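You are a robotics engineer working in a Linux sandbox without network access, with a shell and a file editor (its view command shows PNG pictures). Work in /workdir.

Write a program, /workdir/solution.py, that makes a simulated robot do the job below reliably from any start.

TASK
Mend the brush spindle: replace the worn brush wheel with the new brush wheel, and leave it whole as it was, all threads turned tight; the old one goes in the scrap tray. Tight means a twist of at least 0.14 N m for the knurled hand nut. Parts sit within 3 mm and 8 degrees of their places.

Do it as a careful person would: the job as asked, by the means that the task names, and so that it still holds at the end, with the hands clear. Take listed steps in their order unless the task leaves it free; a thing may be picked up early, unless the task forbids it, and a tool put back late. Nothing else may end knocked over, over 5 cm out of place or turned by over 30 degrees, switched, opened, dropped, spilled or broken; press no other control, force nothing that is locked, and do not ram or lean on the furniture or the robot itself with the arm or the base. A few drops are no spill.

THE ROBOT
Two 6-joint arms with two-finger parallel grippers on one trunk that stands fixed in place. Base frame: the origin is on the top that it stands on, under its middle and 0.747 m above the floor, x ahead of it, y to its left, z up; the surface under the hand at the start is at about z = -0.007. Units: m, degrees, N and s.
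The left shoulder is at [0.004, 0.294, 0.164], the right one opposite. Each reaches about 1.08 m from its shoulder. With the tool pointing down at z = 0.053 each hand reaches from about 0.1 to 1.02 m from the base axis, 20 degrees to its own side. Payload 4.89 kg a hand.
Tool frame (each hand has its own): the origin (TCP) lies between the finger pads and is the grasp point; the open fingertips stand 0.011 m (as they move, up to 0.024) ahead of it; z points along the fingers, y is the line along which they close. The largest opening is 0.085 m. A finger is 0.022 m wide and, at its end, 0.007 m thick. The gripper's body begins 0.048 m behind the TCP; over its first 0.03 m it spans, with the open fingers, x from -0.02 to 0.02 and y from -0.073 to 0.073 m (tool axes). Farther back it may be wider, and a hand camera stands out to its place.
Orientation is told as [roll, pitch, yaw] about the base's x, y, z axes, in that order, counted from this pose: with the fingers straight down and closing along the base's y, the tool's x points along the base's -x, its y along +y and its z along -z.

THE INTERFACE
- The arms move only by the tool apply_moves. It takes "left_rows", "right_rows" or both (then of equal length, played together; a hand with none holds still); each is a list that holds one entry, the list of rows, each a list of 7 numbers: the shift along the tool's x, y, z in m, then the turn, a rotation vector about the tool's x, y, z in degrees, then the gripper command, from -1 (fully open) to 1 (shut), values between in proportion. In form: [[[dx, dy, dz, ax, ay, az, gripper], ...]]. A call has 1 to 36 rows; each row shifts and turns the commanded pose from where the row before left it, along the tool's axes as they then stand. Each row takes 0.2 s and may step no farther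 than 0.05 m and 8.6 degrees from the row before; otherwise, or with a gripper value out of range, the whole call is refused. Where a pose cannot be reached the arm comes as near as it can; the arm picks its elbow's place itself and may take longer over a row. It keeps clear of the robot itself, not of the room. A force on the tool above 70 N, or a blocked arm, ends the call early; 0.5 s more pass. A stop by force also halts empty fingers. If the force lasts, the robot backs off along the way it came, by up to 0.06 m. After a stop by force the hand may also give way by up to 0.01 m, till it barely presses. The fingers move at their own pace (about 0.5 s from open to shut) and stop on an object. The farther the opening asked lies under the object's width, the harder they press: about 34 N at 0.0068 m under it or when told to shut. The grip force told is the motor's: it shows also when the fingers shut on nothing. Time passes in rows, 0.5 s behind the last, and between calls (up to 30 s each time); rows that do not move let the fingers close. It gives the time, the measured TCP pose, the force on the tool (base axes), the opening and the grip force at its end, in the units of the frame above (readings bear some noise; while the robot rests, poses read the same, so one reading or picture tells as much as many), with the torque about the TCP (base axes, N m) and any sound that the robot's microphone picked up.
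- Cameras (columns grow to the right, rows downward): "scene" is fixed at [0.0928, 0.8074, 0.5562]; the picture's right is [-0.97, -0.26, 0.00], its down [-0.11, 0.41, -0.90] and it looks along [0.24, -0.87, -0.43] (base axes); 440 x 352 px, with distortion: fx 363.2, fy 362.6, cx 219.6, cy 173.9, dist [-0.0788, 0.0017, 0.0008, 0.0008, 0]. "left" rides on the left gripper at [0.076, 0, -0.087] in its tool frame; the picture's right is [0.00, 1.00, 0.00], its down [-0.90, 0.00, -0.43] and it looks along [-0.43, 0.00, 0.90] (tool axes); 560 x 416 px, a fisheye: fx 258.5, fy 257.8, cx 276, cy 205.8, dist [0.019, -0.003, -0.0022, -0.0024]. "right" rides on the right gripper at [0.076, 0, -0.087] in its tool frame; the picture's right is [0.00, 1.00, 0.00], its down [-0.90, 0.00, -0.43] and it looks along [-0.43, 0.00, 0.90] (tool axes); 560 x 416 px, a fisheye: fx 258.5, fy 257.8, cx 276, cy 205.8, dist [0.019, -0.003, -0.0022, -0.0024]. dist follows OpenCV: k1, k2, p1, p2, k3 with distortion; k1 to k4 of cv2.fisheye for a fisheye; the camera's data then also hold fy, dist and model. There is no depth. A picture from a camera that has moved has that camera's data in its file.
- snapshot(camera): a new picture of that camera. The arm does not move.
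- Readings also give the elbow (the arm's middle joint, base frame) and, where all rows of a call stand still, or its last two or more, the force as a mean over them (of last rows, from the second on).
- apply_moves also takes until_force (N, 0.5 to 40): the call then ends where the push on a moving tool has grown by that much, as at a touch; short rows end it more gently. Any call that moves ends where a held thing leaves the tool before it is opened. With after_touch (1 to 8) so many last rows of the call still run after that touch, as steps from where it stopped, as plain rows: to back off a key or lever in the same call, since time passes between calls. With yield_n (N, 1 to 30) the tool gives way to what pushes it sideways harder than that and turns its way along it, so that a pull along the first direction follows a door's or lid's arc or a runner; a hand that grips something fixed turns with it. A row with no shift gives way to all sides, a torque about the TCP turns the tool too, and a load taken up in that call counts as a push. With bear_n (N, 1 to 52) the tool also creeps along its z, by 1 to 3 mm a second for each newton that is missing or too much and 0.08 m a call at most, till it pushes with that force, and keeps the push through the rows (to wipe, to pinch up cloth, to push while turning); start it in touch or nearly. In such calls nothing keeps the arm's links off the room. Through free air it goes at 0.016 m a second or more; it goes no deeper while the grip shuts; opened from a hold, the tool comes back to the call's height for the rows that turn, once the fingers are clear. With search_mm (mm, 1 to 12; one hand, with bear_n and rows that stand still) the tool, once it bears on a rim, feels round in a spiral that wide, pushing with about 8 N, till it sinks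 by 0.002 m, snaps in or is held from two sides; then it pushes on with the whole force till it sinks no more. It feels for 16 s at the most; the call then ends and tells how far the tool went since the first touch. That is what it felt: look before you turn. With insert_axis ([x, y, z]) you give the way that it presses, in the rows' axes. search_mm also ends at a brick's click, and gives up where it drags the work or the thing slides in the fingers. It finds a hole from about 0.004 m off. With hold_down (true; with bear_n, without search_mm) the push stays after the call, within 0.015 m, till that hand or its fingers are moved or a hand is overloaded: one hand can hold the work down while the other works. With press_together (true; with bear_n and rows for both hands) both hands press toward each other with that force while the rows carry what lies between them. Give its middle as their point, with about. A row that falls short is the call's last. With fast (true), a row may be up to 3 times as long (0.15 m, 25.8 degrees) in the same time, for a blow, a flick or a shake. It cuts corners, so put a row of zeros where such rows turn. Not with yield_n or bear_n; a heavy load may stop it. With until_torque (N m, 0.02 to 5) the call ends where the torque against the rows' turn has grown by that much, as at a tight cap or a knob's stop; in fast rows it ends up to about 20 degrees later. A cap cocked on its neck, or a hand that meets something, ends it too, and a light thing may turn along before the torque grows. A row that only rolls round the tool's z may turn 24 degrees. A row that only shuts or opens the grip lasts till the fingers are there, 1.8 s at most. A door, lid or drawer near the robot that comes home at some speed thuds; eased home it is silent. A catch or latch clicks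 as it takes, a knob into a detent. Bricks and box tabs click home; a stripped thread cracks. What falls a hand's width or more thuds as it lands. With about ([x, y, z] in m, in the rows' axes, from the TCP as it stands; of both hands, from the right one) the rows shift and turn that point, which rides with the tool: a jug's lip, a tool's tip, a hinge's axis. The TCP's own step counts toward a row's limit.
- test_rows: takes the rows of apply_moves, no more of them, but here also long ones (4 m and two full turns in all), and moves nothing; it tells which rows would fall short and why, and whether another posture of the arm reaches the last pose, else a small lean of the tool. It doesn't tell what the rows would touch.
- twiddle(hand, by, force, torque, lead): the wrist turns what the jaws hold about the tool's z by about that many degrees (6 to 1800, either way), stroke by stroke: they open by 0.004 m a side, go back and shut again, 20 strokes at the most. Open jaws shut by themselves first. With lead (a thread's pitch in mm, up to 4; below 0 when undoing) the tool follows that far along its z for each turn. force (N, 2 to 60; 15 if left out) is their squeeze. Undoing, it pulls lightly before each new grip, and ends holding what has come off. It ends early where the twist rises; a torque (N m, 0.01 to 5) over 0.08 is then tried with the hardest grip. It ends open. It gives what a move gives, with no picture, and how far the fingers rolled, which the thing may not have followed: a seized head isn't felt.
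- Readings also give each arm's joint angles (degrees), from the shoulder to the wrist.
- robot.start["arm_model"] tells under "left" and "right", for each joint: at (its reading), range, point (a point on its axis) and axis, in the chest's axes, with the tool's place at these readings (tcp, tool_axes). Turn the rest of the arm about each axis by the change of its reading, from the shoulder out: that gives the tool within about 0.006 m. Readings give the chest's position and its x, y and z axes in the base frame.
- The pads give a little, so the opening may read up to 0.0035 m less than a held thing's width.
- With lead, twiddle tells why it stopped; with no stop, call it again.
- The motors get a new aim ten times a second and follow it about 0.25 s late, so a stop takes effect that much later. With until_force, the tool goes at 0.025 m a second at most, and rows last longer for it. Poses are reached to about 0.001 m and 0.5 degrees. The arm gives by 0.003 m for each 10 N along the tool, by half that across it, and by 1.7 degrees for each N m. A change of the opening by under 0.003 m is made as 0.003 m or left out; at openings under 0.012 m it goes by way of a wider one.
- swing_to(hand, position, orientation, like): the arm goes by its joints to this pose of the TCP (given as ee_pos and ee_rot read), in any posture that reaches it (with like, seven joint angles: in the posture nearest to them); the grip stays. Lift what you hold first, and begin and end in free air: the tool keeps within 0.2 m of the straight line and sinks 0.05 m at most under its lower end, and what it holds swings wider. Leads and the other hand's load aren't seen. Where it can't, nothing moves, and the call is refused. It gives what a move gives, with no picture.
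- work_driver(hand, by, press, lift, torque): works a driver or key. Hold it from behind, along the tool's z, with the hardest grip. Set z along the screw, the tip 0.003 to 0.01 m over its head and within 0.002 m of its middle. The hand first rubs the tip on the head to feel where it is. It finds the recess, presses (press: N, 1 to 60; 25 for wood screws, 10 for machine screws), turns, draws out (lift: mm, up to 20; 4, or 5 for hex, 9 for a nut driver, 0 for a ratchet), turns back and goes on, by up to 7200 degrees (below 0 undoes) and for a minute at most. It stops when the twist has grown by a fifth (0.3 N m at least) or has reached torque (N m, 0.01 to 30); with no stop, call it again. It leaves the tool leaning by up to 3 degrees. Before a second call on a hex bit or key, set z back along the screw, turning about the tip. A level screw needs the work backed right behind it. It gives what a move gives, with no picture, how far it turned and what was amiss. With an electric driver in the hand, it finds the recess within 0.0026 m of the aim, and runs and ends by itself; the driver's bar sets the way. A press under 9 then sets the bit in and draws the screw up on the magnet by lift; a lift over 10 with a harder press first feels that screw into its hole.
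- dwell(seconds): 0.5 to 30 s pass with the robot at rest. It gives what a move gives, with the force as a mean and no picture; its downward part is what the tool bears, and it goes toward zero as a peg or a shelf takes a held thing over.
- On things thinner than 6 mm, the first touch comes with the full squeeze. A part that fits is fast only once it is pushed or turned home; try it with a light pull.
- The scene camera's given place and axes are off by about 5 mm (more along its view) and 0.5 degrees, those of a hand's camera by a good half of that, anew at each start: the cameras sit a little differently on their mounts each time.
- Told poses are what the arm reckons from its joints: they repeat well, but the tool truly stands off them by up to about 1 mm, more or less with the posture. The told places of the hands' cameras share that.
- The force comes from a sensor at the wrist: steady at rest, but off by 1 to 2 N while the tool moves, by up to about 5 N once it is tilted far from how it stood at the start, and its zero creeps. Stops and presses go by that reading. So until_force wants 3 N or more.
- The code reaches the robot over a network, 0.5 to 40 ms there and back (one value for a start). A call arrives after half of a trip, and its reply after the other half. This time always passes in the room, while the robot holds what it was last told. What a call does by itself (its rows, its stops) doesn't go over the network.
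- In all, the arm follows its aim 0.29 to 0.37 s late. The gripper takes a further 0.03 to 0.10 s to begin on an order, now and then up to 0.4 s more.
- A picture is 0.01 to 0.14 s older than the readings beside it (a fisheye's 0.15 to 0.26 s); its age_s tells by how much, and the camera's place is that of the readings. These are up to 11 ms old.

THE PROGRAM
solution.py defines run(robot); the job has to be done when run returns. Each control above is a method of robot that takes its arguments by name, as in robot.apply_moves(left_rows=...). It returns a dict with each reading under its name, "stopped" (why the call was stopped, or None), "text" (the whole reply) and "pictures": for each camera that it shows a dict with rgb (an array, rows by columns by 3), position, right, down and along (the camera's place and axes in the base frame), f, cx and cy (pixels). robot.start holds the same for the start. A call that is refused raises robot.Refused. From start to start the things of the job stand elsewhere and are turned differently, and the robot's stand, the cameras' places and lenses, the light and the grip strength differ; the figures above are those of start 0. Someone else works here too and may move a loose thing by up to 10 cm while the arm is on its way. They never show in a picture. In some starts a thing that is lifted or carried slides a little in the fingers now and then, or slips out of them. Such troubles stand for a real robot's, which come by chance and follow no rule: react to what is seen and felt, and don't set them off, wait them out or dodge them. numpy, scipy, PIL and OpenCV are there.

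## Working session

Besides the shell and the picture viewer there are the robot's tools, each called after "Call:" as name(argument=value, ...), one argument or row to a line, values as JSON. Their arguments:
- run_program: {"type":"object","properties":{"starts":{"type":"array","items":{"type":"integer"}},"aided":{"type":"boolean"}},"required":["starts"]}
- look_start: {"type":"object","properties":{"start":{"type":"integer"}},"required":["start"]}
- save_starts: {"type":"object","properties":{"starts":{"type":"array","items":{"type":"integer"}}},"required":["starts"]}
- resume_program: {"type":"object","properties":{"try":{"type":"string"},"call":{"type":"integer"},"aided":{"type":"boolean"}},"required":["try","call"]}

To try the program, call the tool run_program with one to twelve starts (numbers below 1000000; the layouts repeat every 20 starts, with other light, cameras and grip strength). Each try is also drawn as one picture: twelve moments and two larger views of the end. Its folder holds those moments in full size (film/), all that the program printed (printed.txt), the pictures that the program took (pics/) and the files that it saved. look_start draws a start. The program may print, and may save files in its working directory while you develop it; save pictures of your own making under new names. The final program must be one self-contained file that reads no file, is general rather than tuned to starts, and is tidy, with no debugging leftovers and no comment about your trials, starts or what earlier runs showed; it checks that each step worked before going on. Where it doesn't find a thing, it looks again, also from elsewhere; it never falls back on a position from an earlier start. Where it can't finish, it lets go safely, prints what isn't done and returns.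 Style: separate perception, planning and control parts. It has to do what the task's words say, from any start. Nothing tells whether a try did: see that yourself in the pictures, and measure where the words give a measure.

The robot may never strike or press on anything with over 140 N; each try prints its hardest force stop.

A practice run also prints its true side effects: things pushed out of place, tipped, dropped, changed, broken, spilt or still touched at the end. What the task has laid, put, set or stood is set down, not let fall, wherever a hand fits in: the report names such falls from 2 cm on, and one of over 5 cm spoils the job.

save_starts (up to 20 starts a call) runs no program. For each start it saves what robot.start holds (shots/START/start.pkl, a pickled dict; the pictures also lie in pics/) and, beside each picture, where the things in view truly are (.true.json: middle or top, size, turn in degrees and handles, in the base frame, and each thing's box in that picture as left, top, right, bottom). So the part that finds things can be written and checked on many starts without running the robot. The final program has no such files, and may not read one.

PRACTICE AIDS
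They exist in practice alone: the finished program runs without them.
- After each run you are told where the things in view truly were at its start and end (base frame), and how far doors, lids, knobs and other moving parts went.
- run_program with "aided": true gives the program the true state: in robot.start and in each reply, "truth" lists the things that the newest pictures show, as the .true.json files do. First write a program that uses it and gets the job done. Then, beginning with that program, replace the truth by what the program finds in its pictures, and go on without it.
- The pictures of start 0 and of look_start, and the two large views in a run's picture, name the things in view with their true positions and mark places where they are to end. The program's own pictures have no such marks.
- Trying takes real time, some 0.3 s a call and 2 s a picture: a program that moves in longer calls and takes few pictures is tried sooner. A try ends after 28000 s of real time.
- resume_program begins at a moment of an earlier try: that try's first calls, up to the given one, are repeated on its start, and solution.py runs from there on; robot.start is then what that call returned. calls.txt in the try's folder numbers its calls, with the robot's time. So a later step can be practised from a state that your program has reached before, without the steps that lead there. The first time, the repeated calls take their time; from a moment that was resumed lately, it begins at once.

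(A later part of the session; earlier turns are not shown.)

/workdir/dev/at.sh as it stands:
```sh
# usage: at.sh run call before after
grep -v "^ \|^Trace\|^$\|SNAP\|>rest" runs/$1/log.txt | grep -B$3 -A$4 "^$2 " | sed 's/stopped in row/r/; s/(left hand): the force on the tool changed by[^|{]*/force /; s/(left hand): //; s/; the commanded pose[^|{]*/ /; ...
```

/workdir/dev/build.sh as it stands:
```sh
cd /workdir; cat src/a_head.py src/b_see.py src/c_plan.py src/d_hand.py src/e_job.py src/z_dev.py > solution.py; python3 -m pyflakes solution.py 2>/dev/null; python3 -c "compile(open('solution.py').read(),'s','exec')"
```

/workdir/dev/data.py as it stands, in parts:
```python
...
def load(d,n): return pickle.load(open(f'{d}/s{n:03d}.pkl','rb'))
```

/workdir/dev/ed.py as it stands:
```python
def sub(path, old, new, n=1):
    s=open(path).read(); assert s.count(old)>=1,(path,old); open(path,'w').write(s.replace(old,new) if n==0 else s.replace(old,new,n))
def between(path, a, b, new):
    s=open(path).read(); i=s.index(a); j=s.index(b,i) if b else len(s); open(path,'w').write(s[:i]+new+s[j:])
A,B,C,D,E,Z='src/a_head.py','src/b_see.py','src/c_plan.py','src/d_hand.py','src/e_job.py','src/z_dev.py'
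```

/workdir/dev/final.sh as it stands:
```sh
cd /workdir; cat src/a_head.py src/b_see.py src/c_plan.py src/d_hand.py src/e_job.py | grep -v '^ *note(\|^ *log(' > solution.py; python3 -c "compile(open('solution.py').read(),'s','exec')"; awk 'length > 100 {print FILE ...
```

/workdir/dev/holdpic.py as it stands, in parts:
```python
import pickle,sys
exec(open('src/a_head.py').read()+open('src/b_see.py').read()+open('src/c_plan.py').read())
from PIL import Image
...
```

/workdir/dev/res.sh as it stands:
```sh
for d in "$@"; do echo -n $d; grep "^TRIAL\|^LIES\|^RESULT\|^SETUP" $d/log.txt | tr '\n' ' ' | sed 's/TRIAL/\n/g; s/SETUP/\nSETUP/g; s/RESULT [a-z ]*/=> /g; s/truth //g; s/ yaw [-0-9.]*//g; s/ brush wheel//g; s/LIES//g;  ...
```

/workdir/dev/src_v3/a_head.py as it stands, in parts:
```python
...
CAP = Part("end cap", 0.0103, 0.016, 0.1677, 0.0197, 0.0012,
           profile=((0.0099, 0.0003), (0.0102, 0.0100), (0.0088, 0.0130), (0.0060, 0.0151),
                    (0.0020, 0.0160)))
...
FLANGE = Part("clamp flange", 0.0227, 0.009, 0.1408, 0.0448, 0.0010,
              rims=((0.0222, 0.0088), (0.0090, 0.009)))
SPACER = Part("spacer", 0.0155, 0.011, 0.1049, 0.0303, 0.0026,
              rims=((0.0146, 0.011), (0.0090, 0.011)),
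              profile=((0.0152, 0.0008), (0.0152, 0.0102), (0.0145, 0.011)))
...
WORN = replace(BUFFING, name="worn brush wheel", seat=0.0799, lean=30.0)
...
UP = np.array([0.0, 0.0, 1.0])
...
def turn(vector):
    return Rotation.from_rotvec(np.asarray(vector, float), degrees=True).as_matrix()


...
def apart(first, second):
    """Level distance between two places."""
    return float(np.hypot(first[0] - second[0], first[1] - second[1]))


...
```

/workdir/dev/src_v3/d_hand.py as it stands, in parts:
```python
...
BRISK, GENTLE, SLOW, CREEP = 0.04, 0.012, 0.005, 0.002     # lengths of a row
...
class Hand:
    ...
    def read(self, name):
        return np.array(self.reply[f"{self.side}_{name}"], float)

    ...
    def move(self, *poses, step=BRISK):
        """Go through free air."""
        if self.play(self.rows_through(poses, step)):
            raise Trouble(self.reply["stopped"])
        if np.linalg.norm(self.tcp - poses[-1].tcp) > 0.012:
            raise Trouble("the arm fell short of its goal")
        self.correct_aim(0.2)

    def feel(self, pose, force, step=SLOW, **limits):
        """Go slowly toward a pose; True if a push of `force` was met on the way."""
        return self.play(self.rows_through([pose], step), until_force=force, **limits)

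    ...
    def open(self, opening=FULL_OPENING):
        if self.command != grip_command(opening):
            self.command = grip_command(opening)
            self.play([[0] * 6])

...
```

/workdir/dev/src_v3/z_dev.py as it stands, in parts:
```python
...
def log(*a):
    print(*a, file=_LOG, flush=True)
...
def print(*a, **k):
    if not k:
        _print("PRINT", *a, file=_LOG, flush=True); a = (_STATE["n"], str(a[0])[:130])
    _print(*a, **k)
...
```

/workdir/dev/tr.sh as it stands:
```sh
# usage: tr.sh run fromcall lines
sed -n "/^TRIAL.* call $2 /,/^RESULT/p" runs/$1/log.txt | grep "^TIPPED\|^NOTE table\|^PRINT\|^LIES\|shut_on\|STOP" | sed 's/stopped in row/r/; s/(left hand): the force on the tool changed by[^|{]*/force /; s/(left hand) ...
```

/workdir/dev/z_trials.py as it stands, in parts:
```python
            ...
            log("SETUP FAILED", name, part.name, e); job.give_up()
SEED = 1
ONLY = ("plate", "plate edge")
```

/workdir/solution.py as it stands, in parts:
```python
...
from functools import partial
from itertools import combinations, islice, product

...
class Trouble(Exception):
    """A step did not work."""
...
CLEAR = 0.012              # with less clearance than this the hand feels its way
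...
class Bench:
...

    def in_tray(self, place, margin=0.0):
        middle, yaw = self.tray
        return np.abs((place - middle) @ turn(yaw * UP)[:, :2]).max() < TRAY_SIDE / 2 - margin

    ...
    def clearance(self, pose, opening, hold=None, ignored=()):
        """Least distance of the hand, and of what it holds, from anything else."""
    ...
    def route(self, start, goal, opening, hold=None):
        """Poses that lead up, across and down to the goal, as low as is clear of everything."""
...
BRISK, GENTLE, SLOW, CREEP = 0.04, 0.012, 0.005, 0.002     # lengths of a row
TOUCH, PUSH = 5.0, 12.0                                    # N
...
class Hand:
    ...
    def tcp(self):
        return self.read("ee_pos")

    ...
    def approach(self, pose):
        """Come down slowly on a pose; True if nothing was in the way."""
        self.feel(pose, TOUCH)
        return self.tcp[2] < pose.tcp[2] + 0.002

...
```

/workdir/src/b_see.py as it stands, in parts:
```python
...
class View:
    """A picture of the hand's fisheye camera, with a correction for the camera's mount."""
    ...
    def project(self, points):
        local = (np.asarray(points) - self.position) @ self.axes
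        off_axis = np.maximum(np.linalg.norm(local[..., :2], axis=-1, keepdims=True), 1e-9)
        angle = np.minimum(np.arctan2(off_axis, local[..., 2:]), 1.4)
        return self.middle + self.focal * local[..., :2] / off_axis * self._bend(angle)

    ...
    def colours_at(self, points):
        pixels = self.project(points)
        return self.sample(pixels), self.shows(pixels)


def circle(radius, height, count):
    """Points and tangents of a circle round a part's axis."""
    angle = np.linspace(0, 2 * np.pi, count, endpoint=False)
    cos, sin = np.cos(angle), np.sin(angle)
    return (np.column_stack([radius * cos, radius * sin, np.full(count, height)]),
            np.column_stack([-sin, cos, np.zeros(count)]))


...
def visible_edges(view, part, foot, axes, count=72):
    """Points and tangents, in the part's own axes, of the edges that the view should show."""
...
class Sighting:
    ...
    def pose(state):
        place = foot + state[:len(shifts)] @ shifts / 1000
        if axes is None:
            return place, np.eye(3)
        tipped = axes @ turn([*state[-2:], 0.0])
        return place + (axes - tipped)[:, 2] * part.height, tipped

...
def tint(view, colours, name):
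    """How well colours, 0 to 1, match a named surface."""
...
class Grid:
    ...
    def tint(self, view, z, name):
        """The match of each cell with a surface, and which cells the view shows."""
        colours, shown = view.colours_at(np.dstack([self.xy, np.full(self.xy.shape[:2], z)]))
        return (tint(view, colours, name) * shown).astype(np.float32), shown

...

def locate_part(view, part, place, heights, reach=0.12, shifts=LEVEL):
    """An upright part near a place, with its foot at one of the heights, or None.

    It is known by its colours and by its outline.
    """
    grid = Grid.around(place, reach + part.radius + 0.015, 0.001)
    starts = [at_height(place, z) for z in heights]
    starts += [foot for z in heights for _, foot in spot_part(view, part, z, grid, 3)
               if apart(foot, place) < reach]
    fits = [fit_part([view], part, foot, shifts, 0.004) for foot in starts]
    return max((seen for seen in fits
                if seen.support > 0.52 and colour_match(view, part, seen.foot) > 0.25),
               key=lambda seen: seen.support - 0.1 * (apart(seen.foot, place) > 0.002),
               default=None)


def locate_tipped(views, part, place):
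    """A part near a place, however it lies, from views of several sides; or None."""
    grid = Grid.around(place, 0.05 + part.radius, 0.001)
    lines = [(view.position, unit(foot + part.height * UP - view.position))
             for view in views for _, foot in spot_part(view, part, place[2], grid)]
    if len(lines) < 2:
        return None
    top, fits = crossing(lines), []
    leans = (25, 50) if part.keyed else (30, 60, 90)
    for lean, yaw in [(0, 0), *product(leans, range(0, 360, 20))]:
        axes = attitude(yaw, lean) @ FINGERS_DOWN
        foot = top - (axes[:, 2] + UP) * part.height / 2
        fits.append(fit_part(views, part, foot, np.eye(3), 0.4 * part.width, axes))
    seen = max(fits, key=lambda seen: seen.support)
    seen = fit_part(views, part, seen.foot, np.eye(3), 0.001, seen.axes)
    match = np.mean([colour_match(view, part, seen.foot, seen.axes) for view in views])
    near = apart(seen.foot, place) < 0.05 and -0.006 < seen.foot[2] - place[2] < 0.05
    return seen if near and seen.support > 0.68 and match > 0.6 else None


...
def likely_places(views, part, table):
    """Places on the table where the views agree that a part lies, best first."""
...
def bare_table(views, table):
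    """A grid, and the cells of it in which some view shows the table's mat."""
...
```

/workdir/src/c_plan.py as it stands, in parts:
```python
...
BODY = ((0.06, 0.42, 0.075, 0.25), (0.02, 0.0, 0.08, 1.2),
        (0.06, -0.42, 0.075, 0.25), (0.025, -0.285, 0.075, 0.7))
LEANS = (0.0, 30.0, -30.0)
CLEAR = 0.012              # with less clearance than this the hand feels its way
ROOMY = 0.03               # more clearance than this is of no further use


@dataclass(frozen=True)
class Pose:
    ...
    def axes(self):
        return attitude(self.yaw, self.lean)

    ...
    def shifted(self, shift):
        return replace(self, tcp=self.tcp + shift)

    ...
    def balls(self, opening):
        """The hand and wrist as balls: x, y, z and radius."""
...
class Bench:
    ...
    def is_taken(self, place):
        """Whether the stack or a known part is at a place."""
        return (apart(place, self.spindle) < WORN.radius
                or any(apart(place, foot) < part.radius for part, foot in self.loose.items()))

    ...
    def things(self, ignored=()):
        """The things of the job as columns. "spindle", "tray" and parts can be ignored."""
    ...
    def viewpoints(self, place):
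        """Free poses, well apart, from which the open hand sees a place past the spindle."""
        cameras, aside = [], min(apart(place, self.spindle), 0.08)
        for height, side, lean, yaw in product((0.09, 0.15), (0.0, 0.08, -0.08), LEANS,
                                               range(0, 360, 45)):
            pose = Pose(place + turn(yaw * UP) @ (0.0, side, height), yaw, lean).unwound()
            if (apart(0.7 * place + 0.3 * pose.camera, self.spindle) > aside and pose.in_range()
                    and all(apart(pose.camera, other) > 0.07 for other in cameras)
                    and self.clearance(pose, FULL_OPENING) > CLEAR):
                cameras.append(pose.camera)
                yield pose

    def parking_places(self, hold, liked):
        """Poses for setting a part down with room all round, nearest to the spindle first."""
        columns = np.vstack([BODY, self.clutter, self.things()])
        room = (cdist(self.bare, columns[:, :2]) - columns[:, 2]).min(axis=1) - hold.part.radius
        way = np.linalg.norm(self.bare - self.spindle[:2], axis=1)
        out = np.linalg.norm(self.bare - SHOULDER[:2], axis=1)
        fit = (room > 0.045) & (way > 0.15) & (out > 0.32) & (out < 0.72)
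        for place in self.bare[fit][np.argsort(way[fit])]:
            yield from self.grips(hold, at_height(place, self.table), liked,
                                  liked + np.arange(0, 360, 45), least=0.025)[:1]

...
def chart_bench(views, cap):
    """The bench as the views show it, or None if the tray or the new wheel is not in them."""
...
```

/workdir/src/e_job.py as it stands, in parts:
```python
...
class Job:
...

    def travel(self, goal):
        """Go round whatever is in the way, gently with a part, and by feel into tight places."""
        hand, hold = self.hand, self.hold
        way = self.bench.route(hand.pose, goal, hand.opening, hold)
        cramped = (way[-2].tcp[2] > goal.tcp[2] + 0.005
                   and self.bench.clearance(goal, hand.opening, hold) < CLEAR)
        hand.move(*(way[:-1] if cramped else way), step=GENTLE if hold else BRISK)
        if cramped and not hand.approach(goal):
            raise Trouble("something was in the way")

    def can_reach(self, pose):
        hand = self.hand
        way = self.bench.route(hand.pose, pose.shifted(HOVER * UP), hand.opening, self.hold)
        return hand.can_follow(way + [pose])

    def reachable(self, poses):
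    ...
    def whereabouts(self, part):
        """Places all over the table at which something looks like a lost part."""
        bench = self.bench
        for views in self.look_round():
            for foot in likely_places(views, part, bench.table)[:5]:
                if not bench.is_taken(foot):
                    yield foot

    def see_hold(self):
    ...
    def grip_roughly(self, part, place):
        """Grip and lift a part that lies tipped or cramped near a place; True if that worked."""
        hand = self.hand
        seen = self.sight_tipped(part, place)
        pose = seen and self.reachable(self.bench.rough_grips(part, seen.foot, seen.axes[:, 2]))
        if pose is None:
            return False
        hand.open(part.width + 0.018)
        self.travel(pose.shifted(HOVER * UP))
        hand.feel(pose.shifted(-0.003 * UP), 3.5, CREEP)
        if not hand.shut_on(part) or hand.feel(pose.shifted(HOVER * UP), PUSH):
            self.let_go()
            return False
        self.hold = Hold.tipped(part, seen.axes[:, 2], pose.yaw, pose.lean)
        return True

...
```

```bash
cd /workdir && sh dev/res.sh runs/032*; grep -H "STOP" runs/032*/log.txt | grep -v "changed by\|left the tool\|torque" | cut -c6-330
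```

```text
runs/032_start1
 plate edge spacer 220  [492 -27 3] tilt 180 => True 257 None 
 plate spacer 272  [412 -1 23] tilt 180 => True 338 [231 60 3] tilt 180 
 plate edge new 356  [506 -7 19] tilt 14 => True 411 [411 320 10] tilt 0 
 edge spacer 426  None => True 463 [231 59 3] tilt 180 
 plate edge flange 477  [482 3 12] tilt 32 => False 521 [482 3 12] tilt 32 
 edge spacer 539  [410 480 3] tilt 0 => True 575 [372 199 3] tilt 0 
 in tray spacer 589  [486 -152 7] tilt 0 => True 626 [371 200 3] tilt 0 

runs/032_start10
 plate edge new 185  [420 3 27] tilt 2 => True 254 [270 -100 6] tilt 0 
 plate spacer 268  [393 121 19] tilt 0 => True 332 [330 240 -1] tilt 0 
 in tray spacer 346  [453 -58 3] tilt 0 => True 382 [312 40 -1] tilt 0 
 plate edge flange 398  [477 7 9] tilt 33 => True 474 [250 100 -2] tilt 0 
 edge spacer 489  [397 503 -1] tilt 180 => True 526 None 
 plate edge spacer 542  None => False 677 [520 123 9] tilt 121 

runs/032_start13
 in tray spacer 182  [316 -50 4] tilt 0 => True 209 [350 60 0] tilt 0 
 plate spacer 223  [419 271 20] tilt 0 => True 288 [491 19 0] tilt 0 
 plate edge spacer 304  [356 276 10] tilt 60 => True 378 [351 60 0] tilt 0 
 plate edge new 394  [316 169 21] tilt 8 => True 436 [188 62 7] tilt 0 
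 edge spacer 451  None => True 487 None 
 edge spacer 501  [403 534 0] tilt 0 => True 537 [390 360 0] tilt 0 
 plate edge flange 591  [357 203 36] tilt 82 => False 710 [357 203 36] tilt 82 

runs/032_start16
 plate edge spacer 185  [296 124 12] tilt 59 => True 249 [530 40 2] tilt 0 
 edge spacer 264  [391 439 2] tilt 180 => True 301 [511 81 2] tilt 180 
 plate edge new 317  [425 158 21] tilt 17 => True 346 [431 301 9] tilt 0 
 plate edge flange 360  [302 136 12] tilt 34 => True 423 [491 180 1] tilt 0 
 edge spacer 438  [393 449 2] tilt 0 => True 475 [510 81 2] tilt 0 
 in tray spacer 488  [383 -93 6] tilt 0 => True 524 [510 80 2] tilt 0 
 plate spacer 538  [305 44 22] tilt 0 => True 602 [510 80 2] tilt 0 

runs/032_start6
 plate spacer 200  None => True 351 [271 -20 0] tilt 0 
 plate edge new 369  [407 60 19] tilt 18 => True 411 [189 -99 7] tilt 0 
 in tray spacer 424  [400 -101 4] tilt 0 => True 460 [410 -1 0] tilt 0 
 edge spacer 475  [430 580 0] tilt 180 => True 512 [409 0 0] tilt 180 
 plate edge flange 526  [417 159 10] tilt 32 => False 712 [415 161 10] tilt 34 
 plate edge spacer 731  [398 194 9] tilt 130 => False 1134 None 

032_start1/log.txt:498 t791.5 pick_up>grip_upright>travel>move [725.4 295.2 331.6] [1.1 -0.1 -75.4] F [-4.8 -0.7 1.3] Tz -0.05 op 0.0752 0.0 STOP stopped in row 17 (left hand): the force on the tool passed its limit at 101 N (the readings are from after the stop); the command {'stops so far': '1, the hardest at 101 N'} 
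032_start1/log.txt:521 t826.9 pick_up>grip_upright>travel>move [725.6 293.3 330.4] [1.0 -0.1 -74.8] F [-4.5 0.1 2.0] Tz 0.0 op 0.0752 0.0 STOP stopped in row 17 (left hand): the force on the tool passed its limit at 89 N (the readings are from after the stop); the commande {'stops so far': '2, the hardest at 101 N'} 
032_start6/log.txt:858 t1436.2 pick_up>grip_roughly>shut_on>open [401.2 199.8 29.4] [0.1 -0.1 -149.9] F [-0.2 0.0 7.8] Tz -0.01 op 0.0 32.5 STOP stopped in row 1 (left hand): the force on the tool passed its limit at 134 N (the readings are from after the stop); the commande {'stops so far': '1, the hardest at 134 N'} 
```

```bash
cd /workdir && sh dev/tr.sh 032_start1 477 12; sh dev/at.sh 032_start1 498 7 3; echo; sh dev/tr.sh 032_start6 526 14;  sh dev/at.sh 032_start6 858 6 2; echo; sh dev/tr.sh 032_start10 542 10; sh dev/tr.sh 032_start13 591 8
```

```text
LIES truth [482 3 12] tilt 32 yaw 123.0
table clamp flange snap 70 UNSEEN
498 travel>move [725.4 295.2 331.6] [1.1 -0.1 -75.4]  op 0.0752 0.0 STOP r 17 the force on the tool passed its limit at 101 N (the readings are from a
PRINT Setback: r 17 the force on the tool passed its limit at 101 N (the readings are from after the stop) 
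521 travel>move [725.6 293.3 330.4] [1.0 -0.1 -74.8]  op 0.0752 0.0 STOP r 17 the force on the tool passed its limit at 89 N (the readings are from af
PRINT Setback: r 17 the force on the tool passed its limit at 89 N (the readings are from after the stop) 

484 TEST every row is in reach
485 t771.6 travel>move [371.7 199.8 70.3] [0.3 0.0 14.7] F [0.8 0.0 0.3] Tz -0.01 op 0.0851 0.1 
NOTE table clamp flange snap 70 UNSEEN
488 t776.4 travel>move [360.3 360.0 439.9] [0.2 0.0 -0.1] F [0.9 0.3 0.2] Tz -0.04 op 0.0851 0.0 
491 t781.1 travel>move [329.6 180.5 440.3] [-0.1 -0.1 -0.1] F [1.0 -0.1 -0.3] Tz -0.04 op 0.0851 0.0 
494 t785.7 travel>move [299.5 20.3 399.6] [-0.1 -0.1 -0.1] F [1.1 -0.1 -0.2] Tz -0.03 op 0.0851 0.0 
497 TEST every row is in reach
498 t791.5 travel>move [725.4 295.2 331.6] [1.1 -0.1 -75.4] F [-4.8 -0.7 1.3] Tz -0.05 op 0.0752 0.0 STOP r 17 the force on the tool passed its limit at 101 N (the readings are from after th
PRINT Setback: r 17 the force on the tool passed its limit at 101 N (the readings are from after the stop) 
499 t795.2 travel>move [426.5 55.5 218.4] [0.1 0.8 0.3] F [1.0 0.3 0.5] Tz -0.02 op 0.0851 0.1 {'stops so far': '1, the hardest at 101 N'} 
NOTE spindle worn brush wheel snap 74 [-0.2 0.2 0.0] sup 0.85 vs truth [-0.5 0.0 -0.3] tilt 0 yaw -142.0

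LIES truth [417 159 10] tilt 32 yaw 147.0
table clamp flange snap 88 UNSEEN
TIPPED clamp flange [508.9 25.7 -5.2] 92 3 None truth [417 159 10] tilt 32 yaw 147.0
TIPPED clamp flange [419.4 155.3 -5.2] 95 3 None truth [417 159 10] tilt 32 yaw 147.0
TIPPED clamp flange [529.4 86.6 -5.2] 98 0 None truth [417 159 10] tilt 32 yaw 147.0
TIPPED clamp flange [418.8 155.5 -5.2] 101 3 None truth [417 159 10] tilt 32 yaw 147.0
TIPPED clamp flange [508.8 25.7 -5.2] 104 3 None truth [417 159 10] tilt 32 yaw 147.0
TIPPED clamp flange [529.4 86.6 -5.2] 107 0 None truth [417 159 10] tilt 32 yaw 147.0
PRINT Setback: the clamp flange was not found where it can be gripped
TIPPED clamp flange [507.9 26.0 -5.2] 114 3 None truth [417 159 10] tilt 32 yaw 147.0
TIPPED clamp flange [419.4 155.3 -5.2] 117 3 None truth [417 159 10] tilt 32 yaw 147.0
TIPPED clamp flange [529.6 85.4 -5.2] 120 0 None truth [417 159 10] tilt 32 yaw 147.0
TIPPED clamp flange [777.0 13.0 -5.2] 120 3 None truth [417 159 10] tilt 32 yaw 147.0
TIPPED clamp flange [416.3 155.5 -5.2] 126 3 None truth [415 161 10] tilt 34 yaw 150.0

851 t1420.5 travel>move [342.8 254.4 84.2] [-0.1 0.0 -135.2] F [0.2 0.2 0.2] Tz -0.02 op 0.0851 0.1 
TIPPED spacer [399.3 197.5 -5.2] 160 3 ('[399.4 200.4 -4.8]', '[0.01 0.02 1.00]', 0.82) truth [400 200 0] tilt 180 yaw -157.0
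854 TEST every row is in reach
855 t1428.3 grip_roughly>open [342.9 254.4 84.2] [-0.1 0.0 -135.1] F [0.3 0.1 0.1] Tz -0.02 op 0.0481 0.0 
856 t1429.6 travel>move [399.5 200.5 71.2] [0.1 0.0 -149.9] F [-0.4 -0.1 0.5] Tz 0.01 op 0.0481 0.1 
857 t1435.3 grip_roughly>feel [400.1 200.4 24.8] [0.1 0.0 -149.9] F [-0.3 0.0 1.1] Tz 0.0 op 0.0481 0.4 STOP r 26 force 
858 t1436.2 shut_on>open [401.2 199.8 29.4] [0.1 -0.1 -149.9] F [-0.2 0.0 7.8] Tz -0.01 op 0.0 32.5 STOP r 1 the force on the tool passed its limit at 134 N (the readings are from after the 
859 t1437.3 let_go>open [401.3 199.8 29.8] [0.0 -0.1 -149.9] F [-0.1 -0.4 2.1] Tz 0.0 op 0.0179 0.1 {'stops so far': '1, the hardest at 134 N'} 
860 t1438.4 let_go>move [401.0 199.9 80.1] [0.2 0.1 -149.9] F [-0.1 0.1 0.3] Tz -0.02 op 0.0179 0.1 {'stops so far': '1, the hardest at 134 N'} 

LIES None
table spacer snap 81 UNSEEN
TIPPED spacer [520.0 123.2 -7.4] 85 3 None truth [520 123 9] tilt 121 yaw 104.0
TIPPED spacer [518.1 123.1 -7.4] 91 3 None truth [520 123 9] tilt 121 yaw 104.0
TIPPED spacer [720.5 -419.3 -7.4] 94 0 None truth [520 123 9] tilt 121 yaw 104.0
TIPPED spacer [660.3 471.5 -7.4] 94 3 None truth [520 123 9] tilt 121 yaw 104.0
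PRINT Setback: the spacer was not found where it can be gripped
TIPPED spacer [519.4 124.4 -7.4] 104 3 None truth [520 123 9] tilt 121 yaw 104.0
TIPPED spacer [518.8 122.9 -7.4] 110 3 None truth [520 123 9] tilt 121 yaw 104.0
TIPPED spacer [720.4 -420.5 -7.4] 113 0 None truth [520 123 9] tilt 121 yaw 104.0

LIES truth [357 203 36] tilt 82 yaw -72.0
table clamp flange snap 88 UNSEEN
TIPPED clamp flange [576.2 0.7 -5.6] 92 3 None truth [357 203 36] tilt 82 yaw -72.0
TIPPED clamp flange [605.5 66.5 -5.6] 95 0 None truth [357 203 36] tilt 82 yaw -72.0
TIPPED clamp flange [577.1 2.3 -5.6] 98 3 None truth [357 203 36] tilt 82 yaw -72.0
TIPPED clamp flange [605.0 69.3 -5.6] 101 0 None truth [357 203 36] tilt 82 yaw -72.0
TIPPED clamp flange [703.9 -361.3 -5.6] 101 0 None truth [357 203 36] tilt 82 yaw -72.0
PRINT Setback: the clamp flange was not found where it can be gripped
```

```bash
cd /workdir && cat > dev/tip2.py <<'EOF'
import pickle,sys
src=open('src/a_head.py').read()+open('src/b_see.py').read()+open('src/c_plan.py').read()
exec(src.replace("    return seen if near and","    globals().update(LAST=seen); print('lines',len(lines),'foot',(seen.foot*1000).round(),seen.axes[:,2].round(2),'sup',round(seen.support,2),'match',round(match,2),near)\n    return seen if near and"))
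from PIL import Image
rows=[]
for r,n,part,place in (('032_start6',95,FLANGE,(419.4,155.3,-5.2)),('032_start10',85,SPACER,(520,123.2,-7.4))):
    P=[pickle.load(open(f'runs/{r}/s{i:03d}.pkl','rb')) for i in range(n,n+3)]
    V=[View(p,p['mount']) for p in P]; place=np.array(place)/1000; LAST=None
    locate_tipped(V,part,place); s=LAST; tiles=[]
    for v,p in zip(V,P):
        c=v.project(place+0.01*UP).astype(int); k=2; w=60
        im=np.ascontiguousarray(cv2.resize(np.asarray(p['rgb'],np.uint8)[c[1]-w:c[1]+w,c[0]-w:c[0]+w],None,fx=k,fy=k,interpolation=cv2.INTER_CUBIC))
        if s:
            pts,_=visible_edges(v,part,s.foot,s.axes,36)
            for q in v.project(s.foot+pts@s.axes.T): cv2.circle(im,tuple(((q-c+w+.5)*k).astype(int).tolist()),1,(255,0,0),-1)
        tiles.append(im)
    rows.append(np.hstack(tiles))
Image.fromarray(np.vstack(rows)).save('dev/tip2.png')
for i in range(3):
    for t in pickle.load(open(f'runs/032_start1/s{i:03d}.pkl','rb'))['truth']:
        if t['name']=='leaflet': L=t
print(L)
EOF
python3 dev/tip2.py
```

```text
lines 3 foot [422. 146.   5.] [ 0.79 -0.62  0.03] sup 0.46 match 0.05 TrueTraceback (most recent call last):
  File "/workdir/dev/tip2.py", line 22, in <module>
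    print(L)
          ^
NameError: name 'L' is not defined
```

View /workdir/dev/tip2.png

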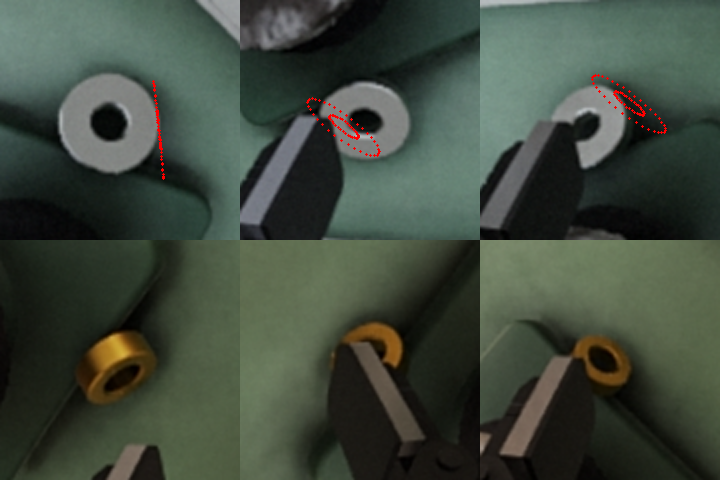

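```bash
cd /workdir && cat > dev/leaf.py <<'EOF'
import pickle,sys,glob,re
exec(open('src/a_head.py').read()+open('src/b_see.py').read()+open('src/c_plan.py').read())
first=True; out=[]
for d in sys.argv[1:]:
    L=None
    for f in sorted(glob.glob(d+'/s*.pkl')):
        L=next((t for t in pickle.load(open(f,'rb'))['truth'] or [] if t['name']=='leaflet'),None)
        if L: break
    if not L: continue
    if first: print(L); first=False
    w,dp,h=L['size']; c=np.array(L['centre']); R=turn(L['yaw']*UP)
    u,v=np.meshgrid(np.linspace(-.5,.5,40),np.linspace(-.5,.5,40))
    pts=c+np.column_stack([u.ravel()*w,v.ravel()*dp,v.ravel()*h])@R.T
    best=(9,'')
    for l in open(d+'/log.txt'):
        m=re.match(r'(\d+) t\S+ (\S+) \[(.*?)\] \[(.*?)\].* op (\S+)',l)
        if m:
            r=[float(x) for x in m[4].split()]; b=Pose(np.array([float(x) for x in m[3].split()])/1000,r[2],r[1]).balls(float(m[5]))
            g=(cdist(b[:,:3],pts).min(axis=1)-b[:,3]); best=min(best,(g.min(),f'{m[1]}b{g.argmin()}'))
    out.append(f'{d[14:]}:{best[0]*1000:.0f}@{best[1]}')
print(*out)
EOF
python3 dev/leaf.py runs/029* runs/031* runs/026* runs/032*
```

```text
{'name': 'leaflet', 'centre': [0.576, 0.224, 0.127], 'size': [0.42, 0.193, 0.265], 'yaw': -88.0, 'tilt': 0, 'foot_top_z': [-0.006, 0.26]}
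46:54@240b0 47:48@106b3 48:36@106b0 49:11@177b2 50:41@165b0 51:75@218b2 52:40@299b0 53:43@367b0 54:53@107b3 55:93@194b2 56:56@109b3 57:53@282b3 70:94@369b1 71:75@220b2 72:39@301b0 73:39@108b3 74:44@106b0 75:35@238b0 76:57@166b0 77:42@241b3 78:95@241b1 79:39@105b8 80:50@261b1 81:51@238b3 27:56@166b3 35:66@296b0 36:51@236b0 37:51@288b3 38:89@125b1 39:21@263b5 40:41@107b3 41:88@125b4 42:54@318b0 43:48@271b0 44:58@284b3 45:49@126b3 1:41@253b0 10:41@567b0 13:24@637b0 16:51@256b0 6:-20@661b8
```

```bash
cd /workdir && python3 - <<'EOF'
exec(open('dev/ed.py').read())
sub(B,'''def locate_part(view''','''def shows_mat(view, part, foot):
    """Whether the view shows the bare mat where a part is supposed to lie."""
    colours, shown = view.colours_at(foot + circle(0.7 * part.radius, part.height, 36)[0])
    return np.mean(tint(view, colours, "mat") * shown) > 0.85


def locate_part(view''')
sub(C,'''        """Whether the stack or a known part is at a place."""
        return (apart(place, self.spindle) < WORN.radius
''','''        """Whether the stack, clutter or a known part is at a place."""
        tall = self.clutter[self.clutter[:, 3] > self.table + 0.04]
        return (apart(place, self.spindle) < WORN.radius
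                or any(apart(place, column) < 0.011 for column in tall)
''')
sub(C,'''        for height, side, lean, yaw in product((0.09, 0.15), (0.0, 0.08, -0.08), LEANS,
                                               range(0, 360, 45)):
''','''        stances = [*product([0.0], LEANS), *product((0.08, -0.08), (-10.0, -30.0))]
        for height, (side, lean), yaw in product((0.09, 0.15), stances, range(0, 360, 45)):
''')
sub(C,'''        columns = np.vstack([BODY, self.clutter, self.things()])
        room =''','''        columns = np.vstack([BODY, self.clutter + (0, 0, OVERHANG, 0), self.things()])
        room =''')
sub(C,'''ROOMY = 0.03               # more clearance than this is of no further use
''','''ROOMY = 0.03               # more clearance than this is of no further use
OVERHANG = 0.03            # clutter may stand out this far over the mat that shows beside it
''')
sub(E,'''            for foot in likely_places(views, part, bench.table)[:5]:
                if not bench.is_taken(foot):
                    yield foot
''','''            places = [foot for foot in likely_places(views, part, bench.table)
                      if not bench.is_taken(foot)
                      and not any(shows_mat(view, part, foot) for view in views)]
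            yield from places[:4]
''')
sub(E,'''        hand.feel(pose.shifted(-0.003 * UP), 3.5, CREEP)
''','''        if hand.feel(pose.shifted(-0.003 * UP), 3.5, CREEP):
            hand.move(hand.pose.shifted(0.003 * UP))       # the fingers lengthen as they shut
''')
EOF
cat > dev/decoy.py <<'EOF'
import pickle,sys,glob,re
exec(open('src/a_head.py').read()+open('src/b_see.py').read()+open('src/c_plan.py').read())
def views(d,ns,mount=None):
    P=[pickle.load(open(f'runs/{d}/s{i:03d}.pkl','rb')) for i in ns]
    return [View(p,p['mount'] if mount is None else mount) for p in P],P
for d,n,part,true in (('032_start1',71,FLANGE,(482,3)),('032_start6',89,FLANGE,(417,159)),('032_start10',82,SPACER,(520,123)),('032_start13',89,FLANGE,(357,203)),('026_start39',None,SPACER,None)):
    if n is None:
        n=[int(m[1]) for m in re.finditer(r'SNAP (\d+) \S*whereabouts',open(f'runs/{d}/log.txt').read())][-6]
    V,P=views(d,range(n,n+3)); F,_=views(d,range(3),P[0]['mount'])
    b=chart_bench(F,P[0]['spindle']+CAP.seat*UP); b.loose={}
    true=true or [(np.array(t['centre'])*1000).round() for p in P for t in p['truth'] if t['name']=='brass spacer'][:1]
    print(d,true,*[f"({f[0]*1000:.0f},{f[1]*1000:.0f}){'T'*bool(b.is_taken(f))}{'M'*any(shows_mat(v,part,f) for v in V)}" for f in likely_places(V,part,b.table)])
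EOF
python3 dev/decoy.py
```

```text
032_start1 (482, 3) (415,323) (830,358) (51,733) (627,-58)T (640,7)T (135,491)T (544,602)T
032_start6 (417, 159) (188,-107) (509,26)T (419,155) (529,87)T (362,134)T
032_start10 (520, 123) (453,343) (269,-97) (520,123)
032_start13 (357, 203) (186,63) (576,1)T (606,67)T (411,241)T (429,219)T (454,158) (468,213)
026_start39 [array([684., 671.,  14.])] (391,-2) (371,498)
```

```bash
cd /workdir && cat > dev/wall.py <<'EOF'
import pickle,sys,glob,re
exec(open('src/a_head.py').read()+open('src/b_see.py').read()+open('src/c_plan.py').read())
from PIL import Image
tiles=[]
for d in sys.argv[1:]:
    P=[pickle.load(open(f'runs/{d}/s{i:03d}.pkl','rb')) for i in (0,1,2,12)]
    V=[View(p,P[3]['mount']) for p in P[:3]]; table=P[3]['spindle'][2]
    g,bare=bare_table(V,table)
    top=V[1].colours_at(np.dstack([g.xy,np.full(g.xy.shape[:2],table)]))[0].clip(0,255).astype(np.uint8)
    top[bare^ndimage.binary_erosion(bare)]=(255,0,255)
    tiles.append(top[::-1,::-1])
Image.fromarray(np.vstack([np.hstack(tiles[i:i+4]) for i in range(0,len(tiles),4)])).save('dev/wall.png')
EOF
python3 dev/wall.py 032_start1 $(cd runs; ls -d 029* 031* | head -19)
```

```text
(no output)
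```

View /workdir/dev/wall.png

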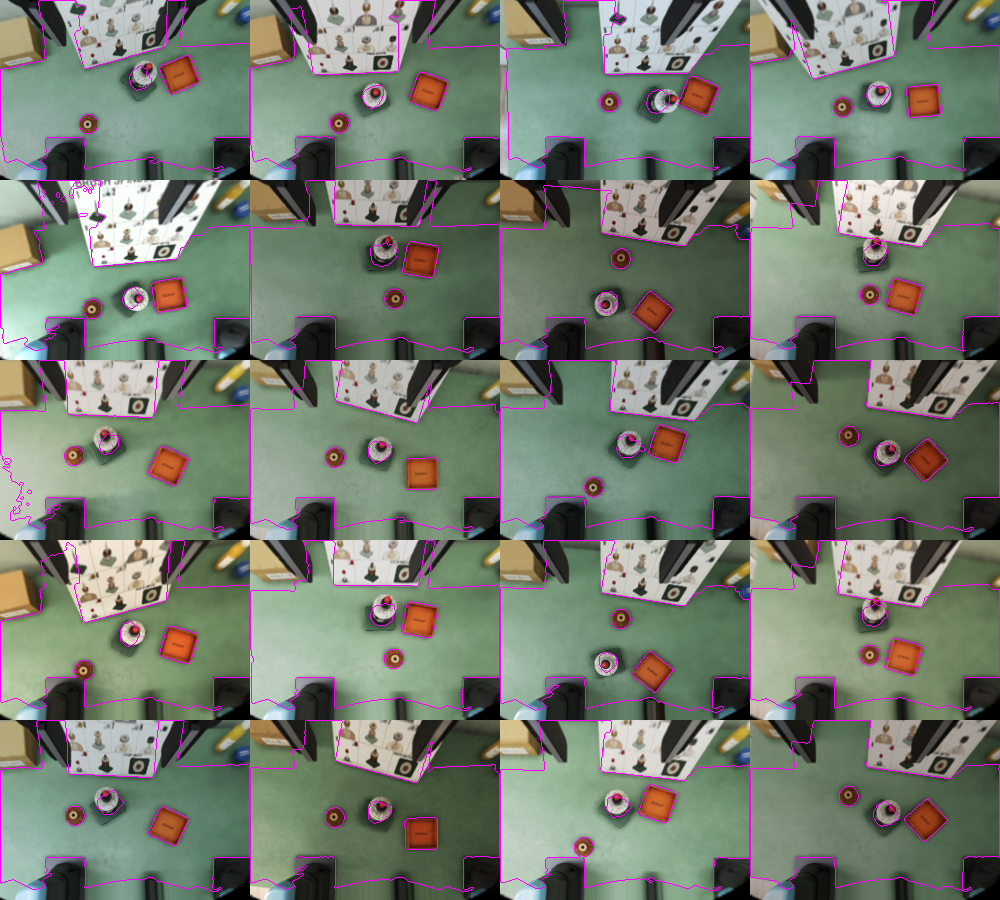

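```bash
cd /workdir && python3 - <<'EOF'
exec(open('dev/ed.py').read())
sub(C,'''    def in_tray(self''','''    def is_far_out(self, place):
        """Whether a wall, which can look like the mat, may stand near a place."""
        return np.hypot(*place[:2]) > np.hypot(*self.spindle[:2]) + 0.2

    def in_tray(self''')
sub(E,'''        """Places all over the table at which something looks like a lost part."""
        bench = self.bench
''','''        """Places on the table at which something looks like a lost part; far ones last."""
        bench, places = self.bench, []
''')
sub(E,'''            yield from places[:4]
''','''            yield from islice(filterfalse(bench.is_far_out, places), 4)
        yield from islice(filter(bench.is_far_out, places), 3)
''')
sub(A,'import combinations, islice','import combinations, filterfalse, islice')
between(E,'    def travel(self, goal):','    def can_reach(','''    def travel(self, goal):
        """Go round whatever is in the way, gently with a part, and by feel where unsure."""
        hand, hold, bench = self.hand, self.hold, self.bench
        way = bench.route(hand.pose, goal, hand.opening, hold)
        if hold is None and bench.is_far_out(goal.tcp):
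            blocked = any(hand.feel(pose, PUSH, GENTLE) for pose in way)
        else:
            cramped = (way[-2].tcp[2] > goal.tcp[2] + 0.005
                       and bench.clearance(goal, hand.opening, hold) < CLEAR)
            hand.move(*(way[:-1] if cramped else way), step=GENTLE if hold else BRISK)
            blocked = cramped and not hand.approach(goal)
        if blocked:
            raise Trouble("something was in the way")

''')
EOF
grep -n -A18 "def travel" src/e_job.py; sh dev/build.sh; sed 's/^ONLY = .*/ONLY = ("plate", "plate edge", "edge", "in tray")/; s/^SEED = 1/SEED = 2/' dev/z_trials.py >> solution.py
```

```text
82:    def travel(self, goal):
83-        """Go round whatever is in the way, gently with a part, and by feel where unsure."""
84-        hand, hold, bench = self.hand, self.hold, self.bench
85-        way = bench.route(hand.pose, goal, hand.opening, hold)
86-        if hold is None and bench.is_far_out(goal.tcp):
87-            blocked = any(hand.feel(pose, PUSH, GENTLE) for pose in way)
88-        else:
89-            cramped = (way[-2].tcp[2] > goal.tcp[2] + 0.005
90-                       and bench.clearance(goal, hand.opening, hold) < CLEAR)
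91-            hand.move(*(way[:-1] if cramped else way), step=GENTLE if hold else BRISK)
92-            blocked = cramped and not hand.approach(goal)
93-        if blocked:
94-            raise Trouble("something was in the way")
95-
96-    def can_reach(self, pose):
97-        hand = self.hand
98-        way = self.bench.route(hand.pose, pose.shifted(HOVER * UP), hand.opening, self.hold)
99-        return hand.can_follow(way + [pose])
100-
```

```bash
cd /workdir && python3 - <<'EOF'
exec(open('dev/ed.py').read())
between(E,'    def travel(self, goal):','    def can_reach(','''    def travel(self, goal):
        """Go round whatever is in the way, gently with a part, and by feel where unsure."""
        hand, hold, bench = self.hand, self.hold, self.bench
        way = bench.route(hand.pose, goal, hand.opening, hold)
        step, arrived = GENTLE if hold else BRISK, True
        if hold is None and bench.is_far_out(goal.tcp):
            arrived = not any(hand.feel(pose, PUSH) for pose in way[:-1]) and hand.approach(goal)
        elif (way[-2].tcp[2] > goal.tcp[2] + 0.005
              and bench.clearance(goal, hand.opening, hold) < CLEAR):
            hand.move(*way[:-1], step=step)
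            arrived = hand.approach(goal)
        else:
            hand.move(*way, step=step)
        if not arrived:
            raise Trouble("something was in the way")

''')
EOF
sh dev/final.sh; sh dev/build.sh; sed 's/^ONLY = .*/ONLY = ("plate", "plate edge", "edge", "in tray")/; s/^SEED = 1/SEED = 2/' dev/z_trials.py >> solution.py
```

```text
1644 solution.py
```

Call:
run_program(
  starts=[1,6,10,9],
  aided=true,
)

```text
start 1: the program ran to its end; ended at 1064 s after 557 calls; force stops 0; side effects: none; picture: runs/033_start1/film.png
truly, at the start (base frame, m): spindle stand middle [0.43, 0.059, 0.085], turned -142.0 degrees; black brush wheel middle [0.43, 0.059, 0.053], turned -142.0 degrees; new brush wheel middle [0.227, 0.304, 0.01], turned -107.0 degrees; buffing wheel middle [0.43, 0.059, 0.125], turned -142.0 degrees; clamp flange middle [0.43, 0.059, 0.142], turned -142.0 degrees; knurled hand nut middle [0.43, 0.059, 0.155], turned -142.0 degrees; end cap middle [0.43, 0.059, 0.173], turned -142.0 degrees; worn brush wheel middle [0.43, 0.059, 0.089], turned -142.0 degrees; scrap tray inside top [0.469, -0.144, 0.001], turned -67.0 degrees; leaflet middle [0.65, 0.148, 0.13], turned -74.0 degrees
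truly, at the end (base frame, m): spindle stand middle [0.43, 0.059, 0.085], turned -142.0 degrees; black brush wheel middle [0.43, 0.059, 0.054], turned -142.0 degrees; new brush wheel middle [0.227, 0.304, 0.01], turned -107.0 degrees; brass spacer middle [0.43, 0.059, 0.108], turned -142.0 degrees; buffing wheel middle [0.271, -0.111, 0.01], turned -136.0 degrees; clamp flange middle [0.37, 0.2, 0.002], turned -142.0 degrees; knurled hand nut middle [0.29, 0.121, 0.004], turned -39.0 degrees; end cap middle [0.291, 0.001, 0.005], turned -143.0 degrees; worn brush wheel middle [0.43, 0.059, 0.09], turned -142.0 degrees; scrap tray inside top [0.469, -0.144, 0.001], turned -67.0 degrees; scrap tray middle [0.469, -0.144, 0.008], turned -67.0 degrees; leaflet middle [0.65, 0.148, 0.13], turned -74.0 degrees

start 6: the program ran to its end; ended at 1624 s after 891 calls; force stops 0; side effects: none; picture: runs/033_start6/film.png
truly, at the start (base frame, m): spindle stand middle [0.343, 0.14, 0.082], turned -67.0 degrees; black brush wheel middle [0.343, 0.14, 0.051], turned -67.0 degrees; new brush wheel middle [0.23, 0.299, 0.007], turned -117.0 degrees; buffing wheel middle [0.343, 0.14, 0.123], turned -67.0 degrees; clamp flange middle [0.343, 0.14, 0.14], turned -67.0 degrees; knurled hand nut middle [0.343, 0.14, 0.152], turned -67.0 degrees; end cap middle [0.343, 0.14, 0.17], turned -67.0 degrees; worn brush wheel middle [0.343, 0.14, 0.087], turned -67.0 degrees; scrap tray inside top [0.387, -0.137, -0.001], turned -110.0 degrees; leaflet middle [0.576, 0.224, 0.127], turned -88.0 degrees
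truly, at the end (base frame, m): spindle stand middle [0.343, 0.14, 0.082], turned -67.0 degrees; black brush wheel middle [0.343, 0.14, 0.051], turned -67.0 degrees; new brush wheel middle [0.19, -0.1, 0.007], turned 169.0 degrees; brass spacer middle [0.411, 0.0, 0.0], turned 55.0 degrees; buffing wheel middle [0.371, 0.499, 0.007], turned -67.0 degrees; clamp flange middle [0.231, -0.22, -0.001], turned 67.0 degrees; knurled hand nut middle [0.19, 0.12, 0.002], turned 38.0 degrees; end cap middle [0.23, 0.039, 0.003], turned -67.0 degrees; worn brush wheel middle [0.343, 0.139, 0.087], turned -67.0 degrees; scrap tray inside top [0.387, -0.138, -0.001], turned -110.0 degrees; scrap tray middle [0.387, -0.138, 0.006], turned -110.0 degrees; leaflet middle [0.576, 0.224, 0.127], turned -88.0 degrees

start 10: the program ran to its end; ended at 1153 s after 675 calls; force stops 0; side effects: none; picture: runs/033_start10/film.png
truly, at the start (base frame, m): spindle stand middle [0.452, 0.096, 0.081], turned -88.0 degrees; black brush wheel middle [0.452, 0.096, 0.05], turned -88.0 degrees; new brush wheel middle [0.253, 0.027, 0.006], turned 96.0 degrees; buffing wheel middle [0.452, 0.096, 0.122], turned -88.0 degrees; clamp flange middle [0.452, 0.096, 0.139], turned -88.0 degrees; knurled hand nut middle [0.452, 0.096, 0.151], turned -88.0 degrees; end cap middle [0.452, 0.096, 0.169], turned -88.0 degrees; worn brush wheel middle [0.452, 0.096, 0.086], turned -88.0 degrees; scrap tray inside top [0.443, -0.1, -0.003], turned -101.0 degrees; scrap tray middle [0.443, -0.1, 0.004], turned -101.0 degrees; leaflet middle [0.716, 0.114, 0.126], turned -91.0 degrees
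truly, at the end (base frame, m): spindle stand middle [0.452, 0.096, 0.081], turned -88.0 degrees; black brush wheel middle [0.452, 0.096, 0.05], turned -88.0 degrees; new brush wheel middle [0.272, -0.1, 0.006], turned -7.0 degrees; brass spacer middle [0.436, 0.012, 0.009], turned 177.0 degrees; buffing wheel middle [0.45, 0.34, 0.006], turned -88.0 degrees; clamp flange middle [0.231, 0.101, -0.002], turned 67.0 degrees; knurled hand nut middle [0.311, 0.16, 0.0], turned 17.0 degrees; end cap middle [0.412, 0.241, 0.001], turned -88.0 degrees; worn brush wheel middle [0.452, 0.096, 0.086], turned -88.0 degrees; scrap tray inside top [0.442, -0.1, -0.003], turned -100.0 degrees; scrap tray middle [0.442, -0.1, 0.004], turned -100.0 degrees; leaflet middle [0.716, 0.114, 0.126], turned -91.0 degrees

start 9: the program ran to its end; ended at 1097 s after 625 calls; force stops 0; side effects: none; picture: runs/033_start9/film.png
truly, at the start (base frame, m): spindle stand middle [0.312, 0.054, 0.08], turned -51.0 degrees; black brush wheel middle [0.312, 0.054, 0.049], turned -51.0 degrees; new brush wheel middle [0.263, 0.246, 0.005], turned -49.0 degrees; buffing wheel middle [0.312, 0.054, 0.12], turned -51.0 degrees; clamp flange middle [0.312, 0.054, 0.137], turned -51.0 degrees; knurled hand nut middle [0.312, 0.054, 0.15], turned -51.0 degrees; end cap middle [0.312, 0.054, 0.168], turned -51.0 degrees; worn brush wheel middle [0.312, 0.054, 0.084], turned -51.0 degrees; scrap tray inside top [0.332, -0.131, -0.004], turned -80.0 degrees; leaflet middle [0.591, 0.044, 0.125], turned -85.0 degrees; bearing oil bottle cap middle [0.773, -0.377, 0.112], turned -78.0 degrees; scrap tray middle [0.332, -0.131, 0.003], turned -80.0 degrees
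truly, at the end (base frame, m): spindle stand middle [0.312, 0.054, 0.08], turned -51.0 degrees; black brush wheel middle [0.312, 0.054, 0.049], turned -50.0 degrees; new brush wheel middle [0.65, 0.348, 0.005], turned -98.0 degrees; brass spacer middle [0.35, 0.28, -0.002], turned 180.0 degrees; buffing wheel middle [0.45, 0.382, 0.005], turned -50.0 degrees; clamp flange middle [0.57, 0.36, -0.003], turned 22.0 degrees; knurled hand nut middle [0.151, 0.099, -0.001], turned -172.0 degrees; end cap middle [0.372, 0.2, 0.0], turned -52.0 degrees; worn brush wheel middle [0.312, 0.055, 0.085], turned -50.0 degrees; scrap tray inside top [0.332, -0.131, -0.004], turned -80.0 degrees; leaflet middle [0.586, 0.043, 0.125], turned -84.0 degrees; spares box lid middle [0.535, 0.615, 0.059], turned -75.0 degrees; spares box middle [0.535, 0.615, 0.03], turned -75.0 degrees; scrap tray middle [0.332, -0.131, 0.003], turned -80.0 degrees
```

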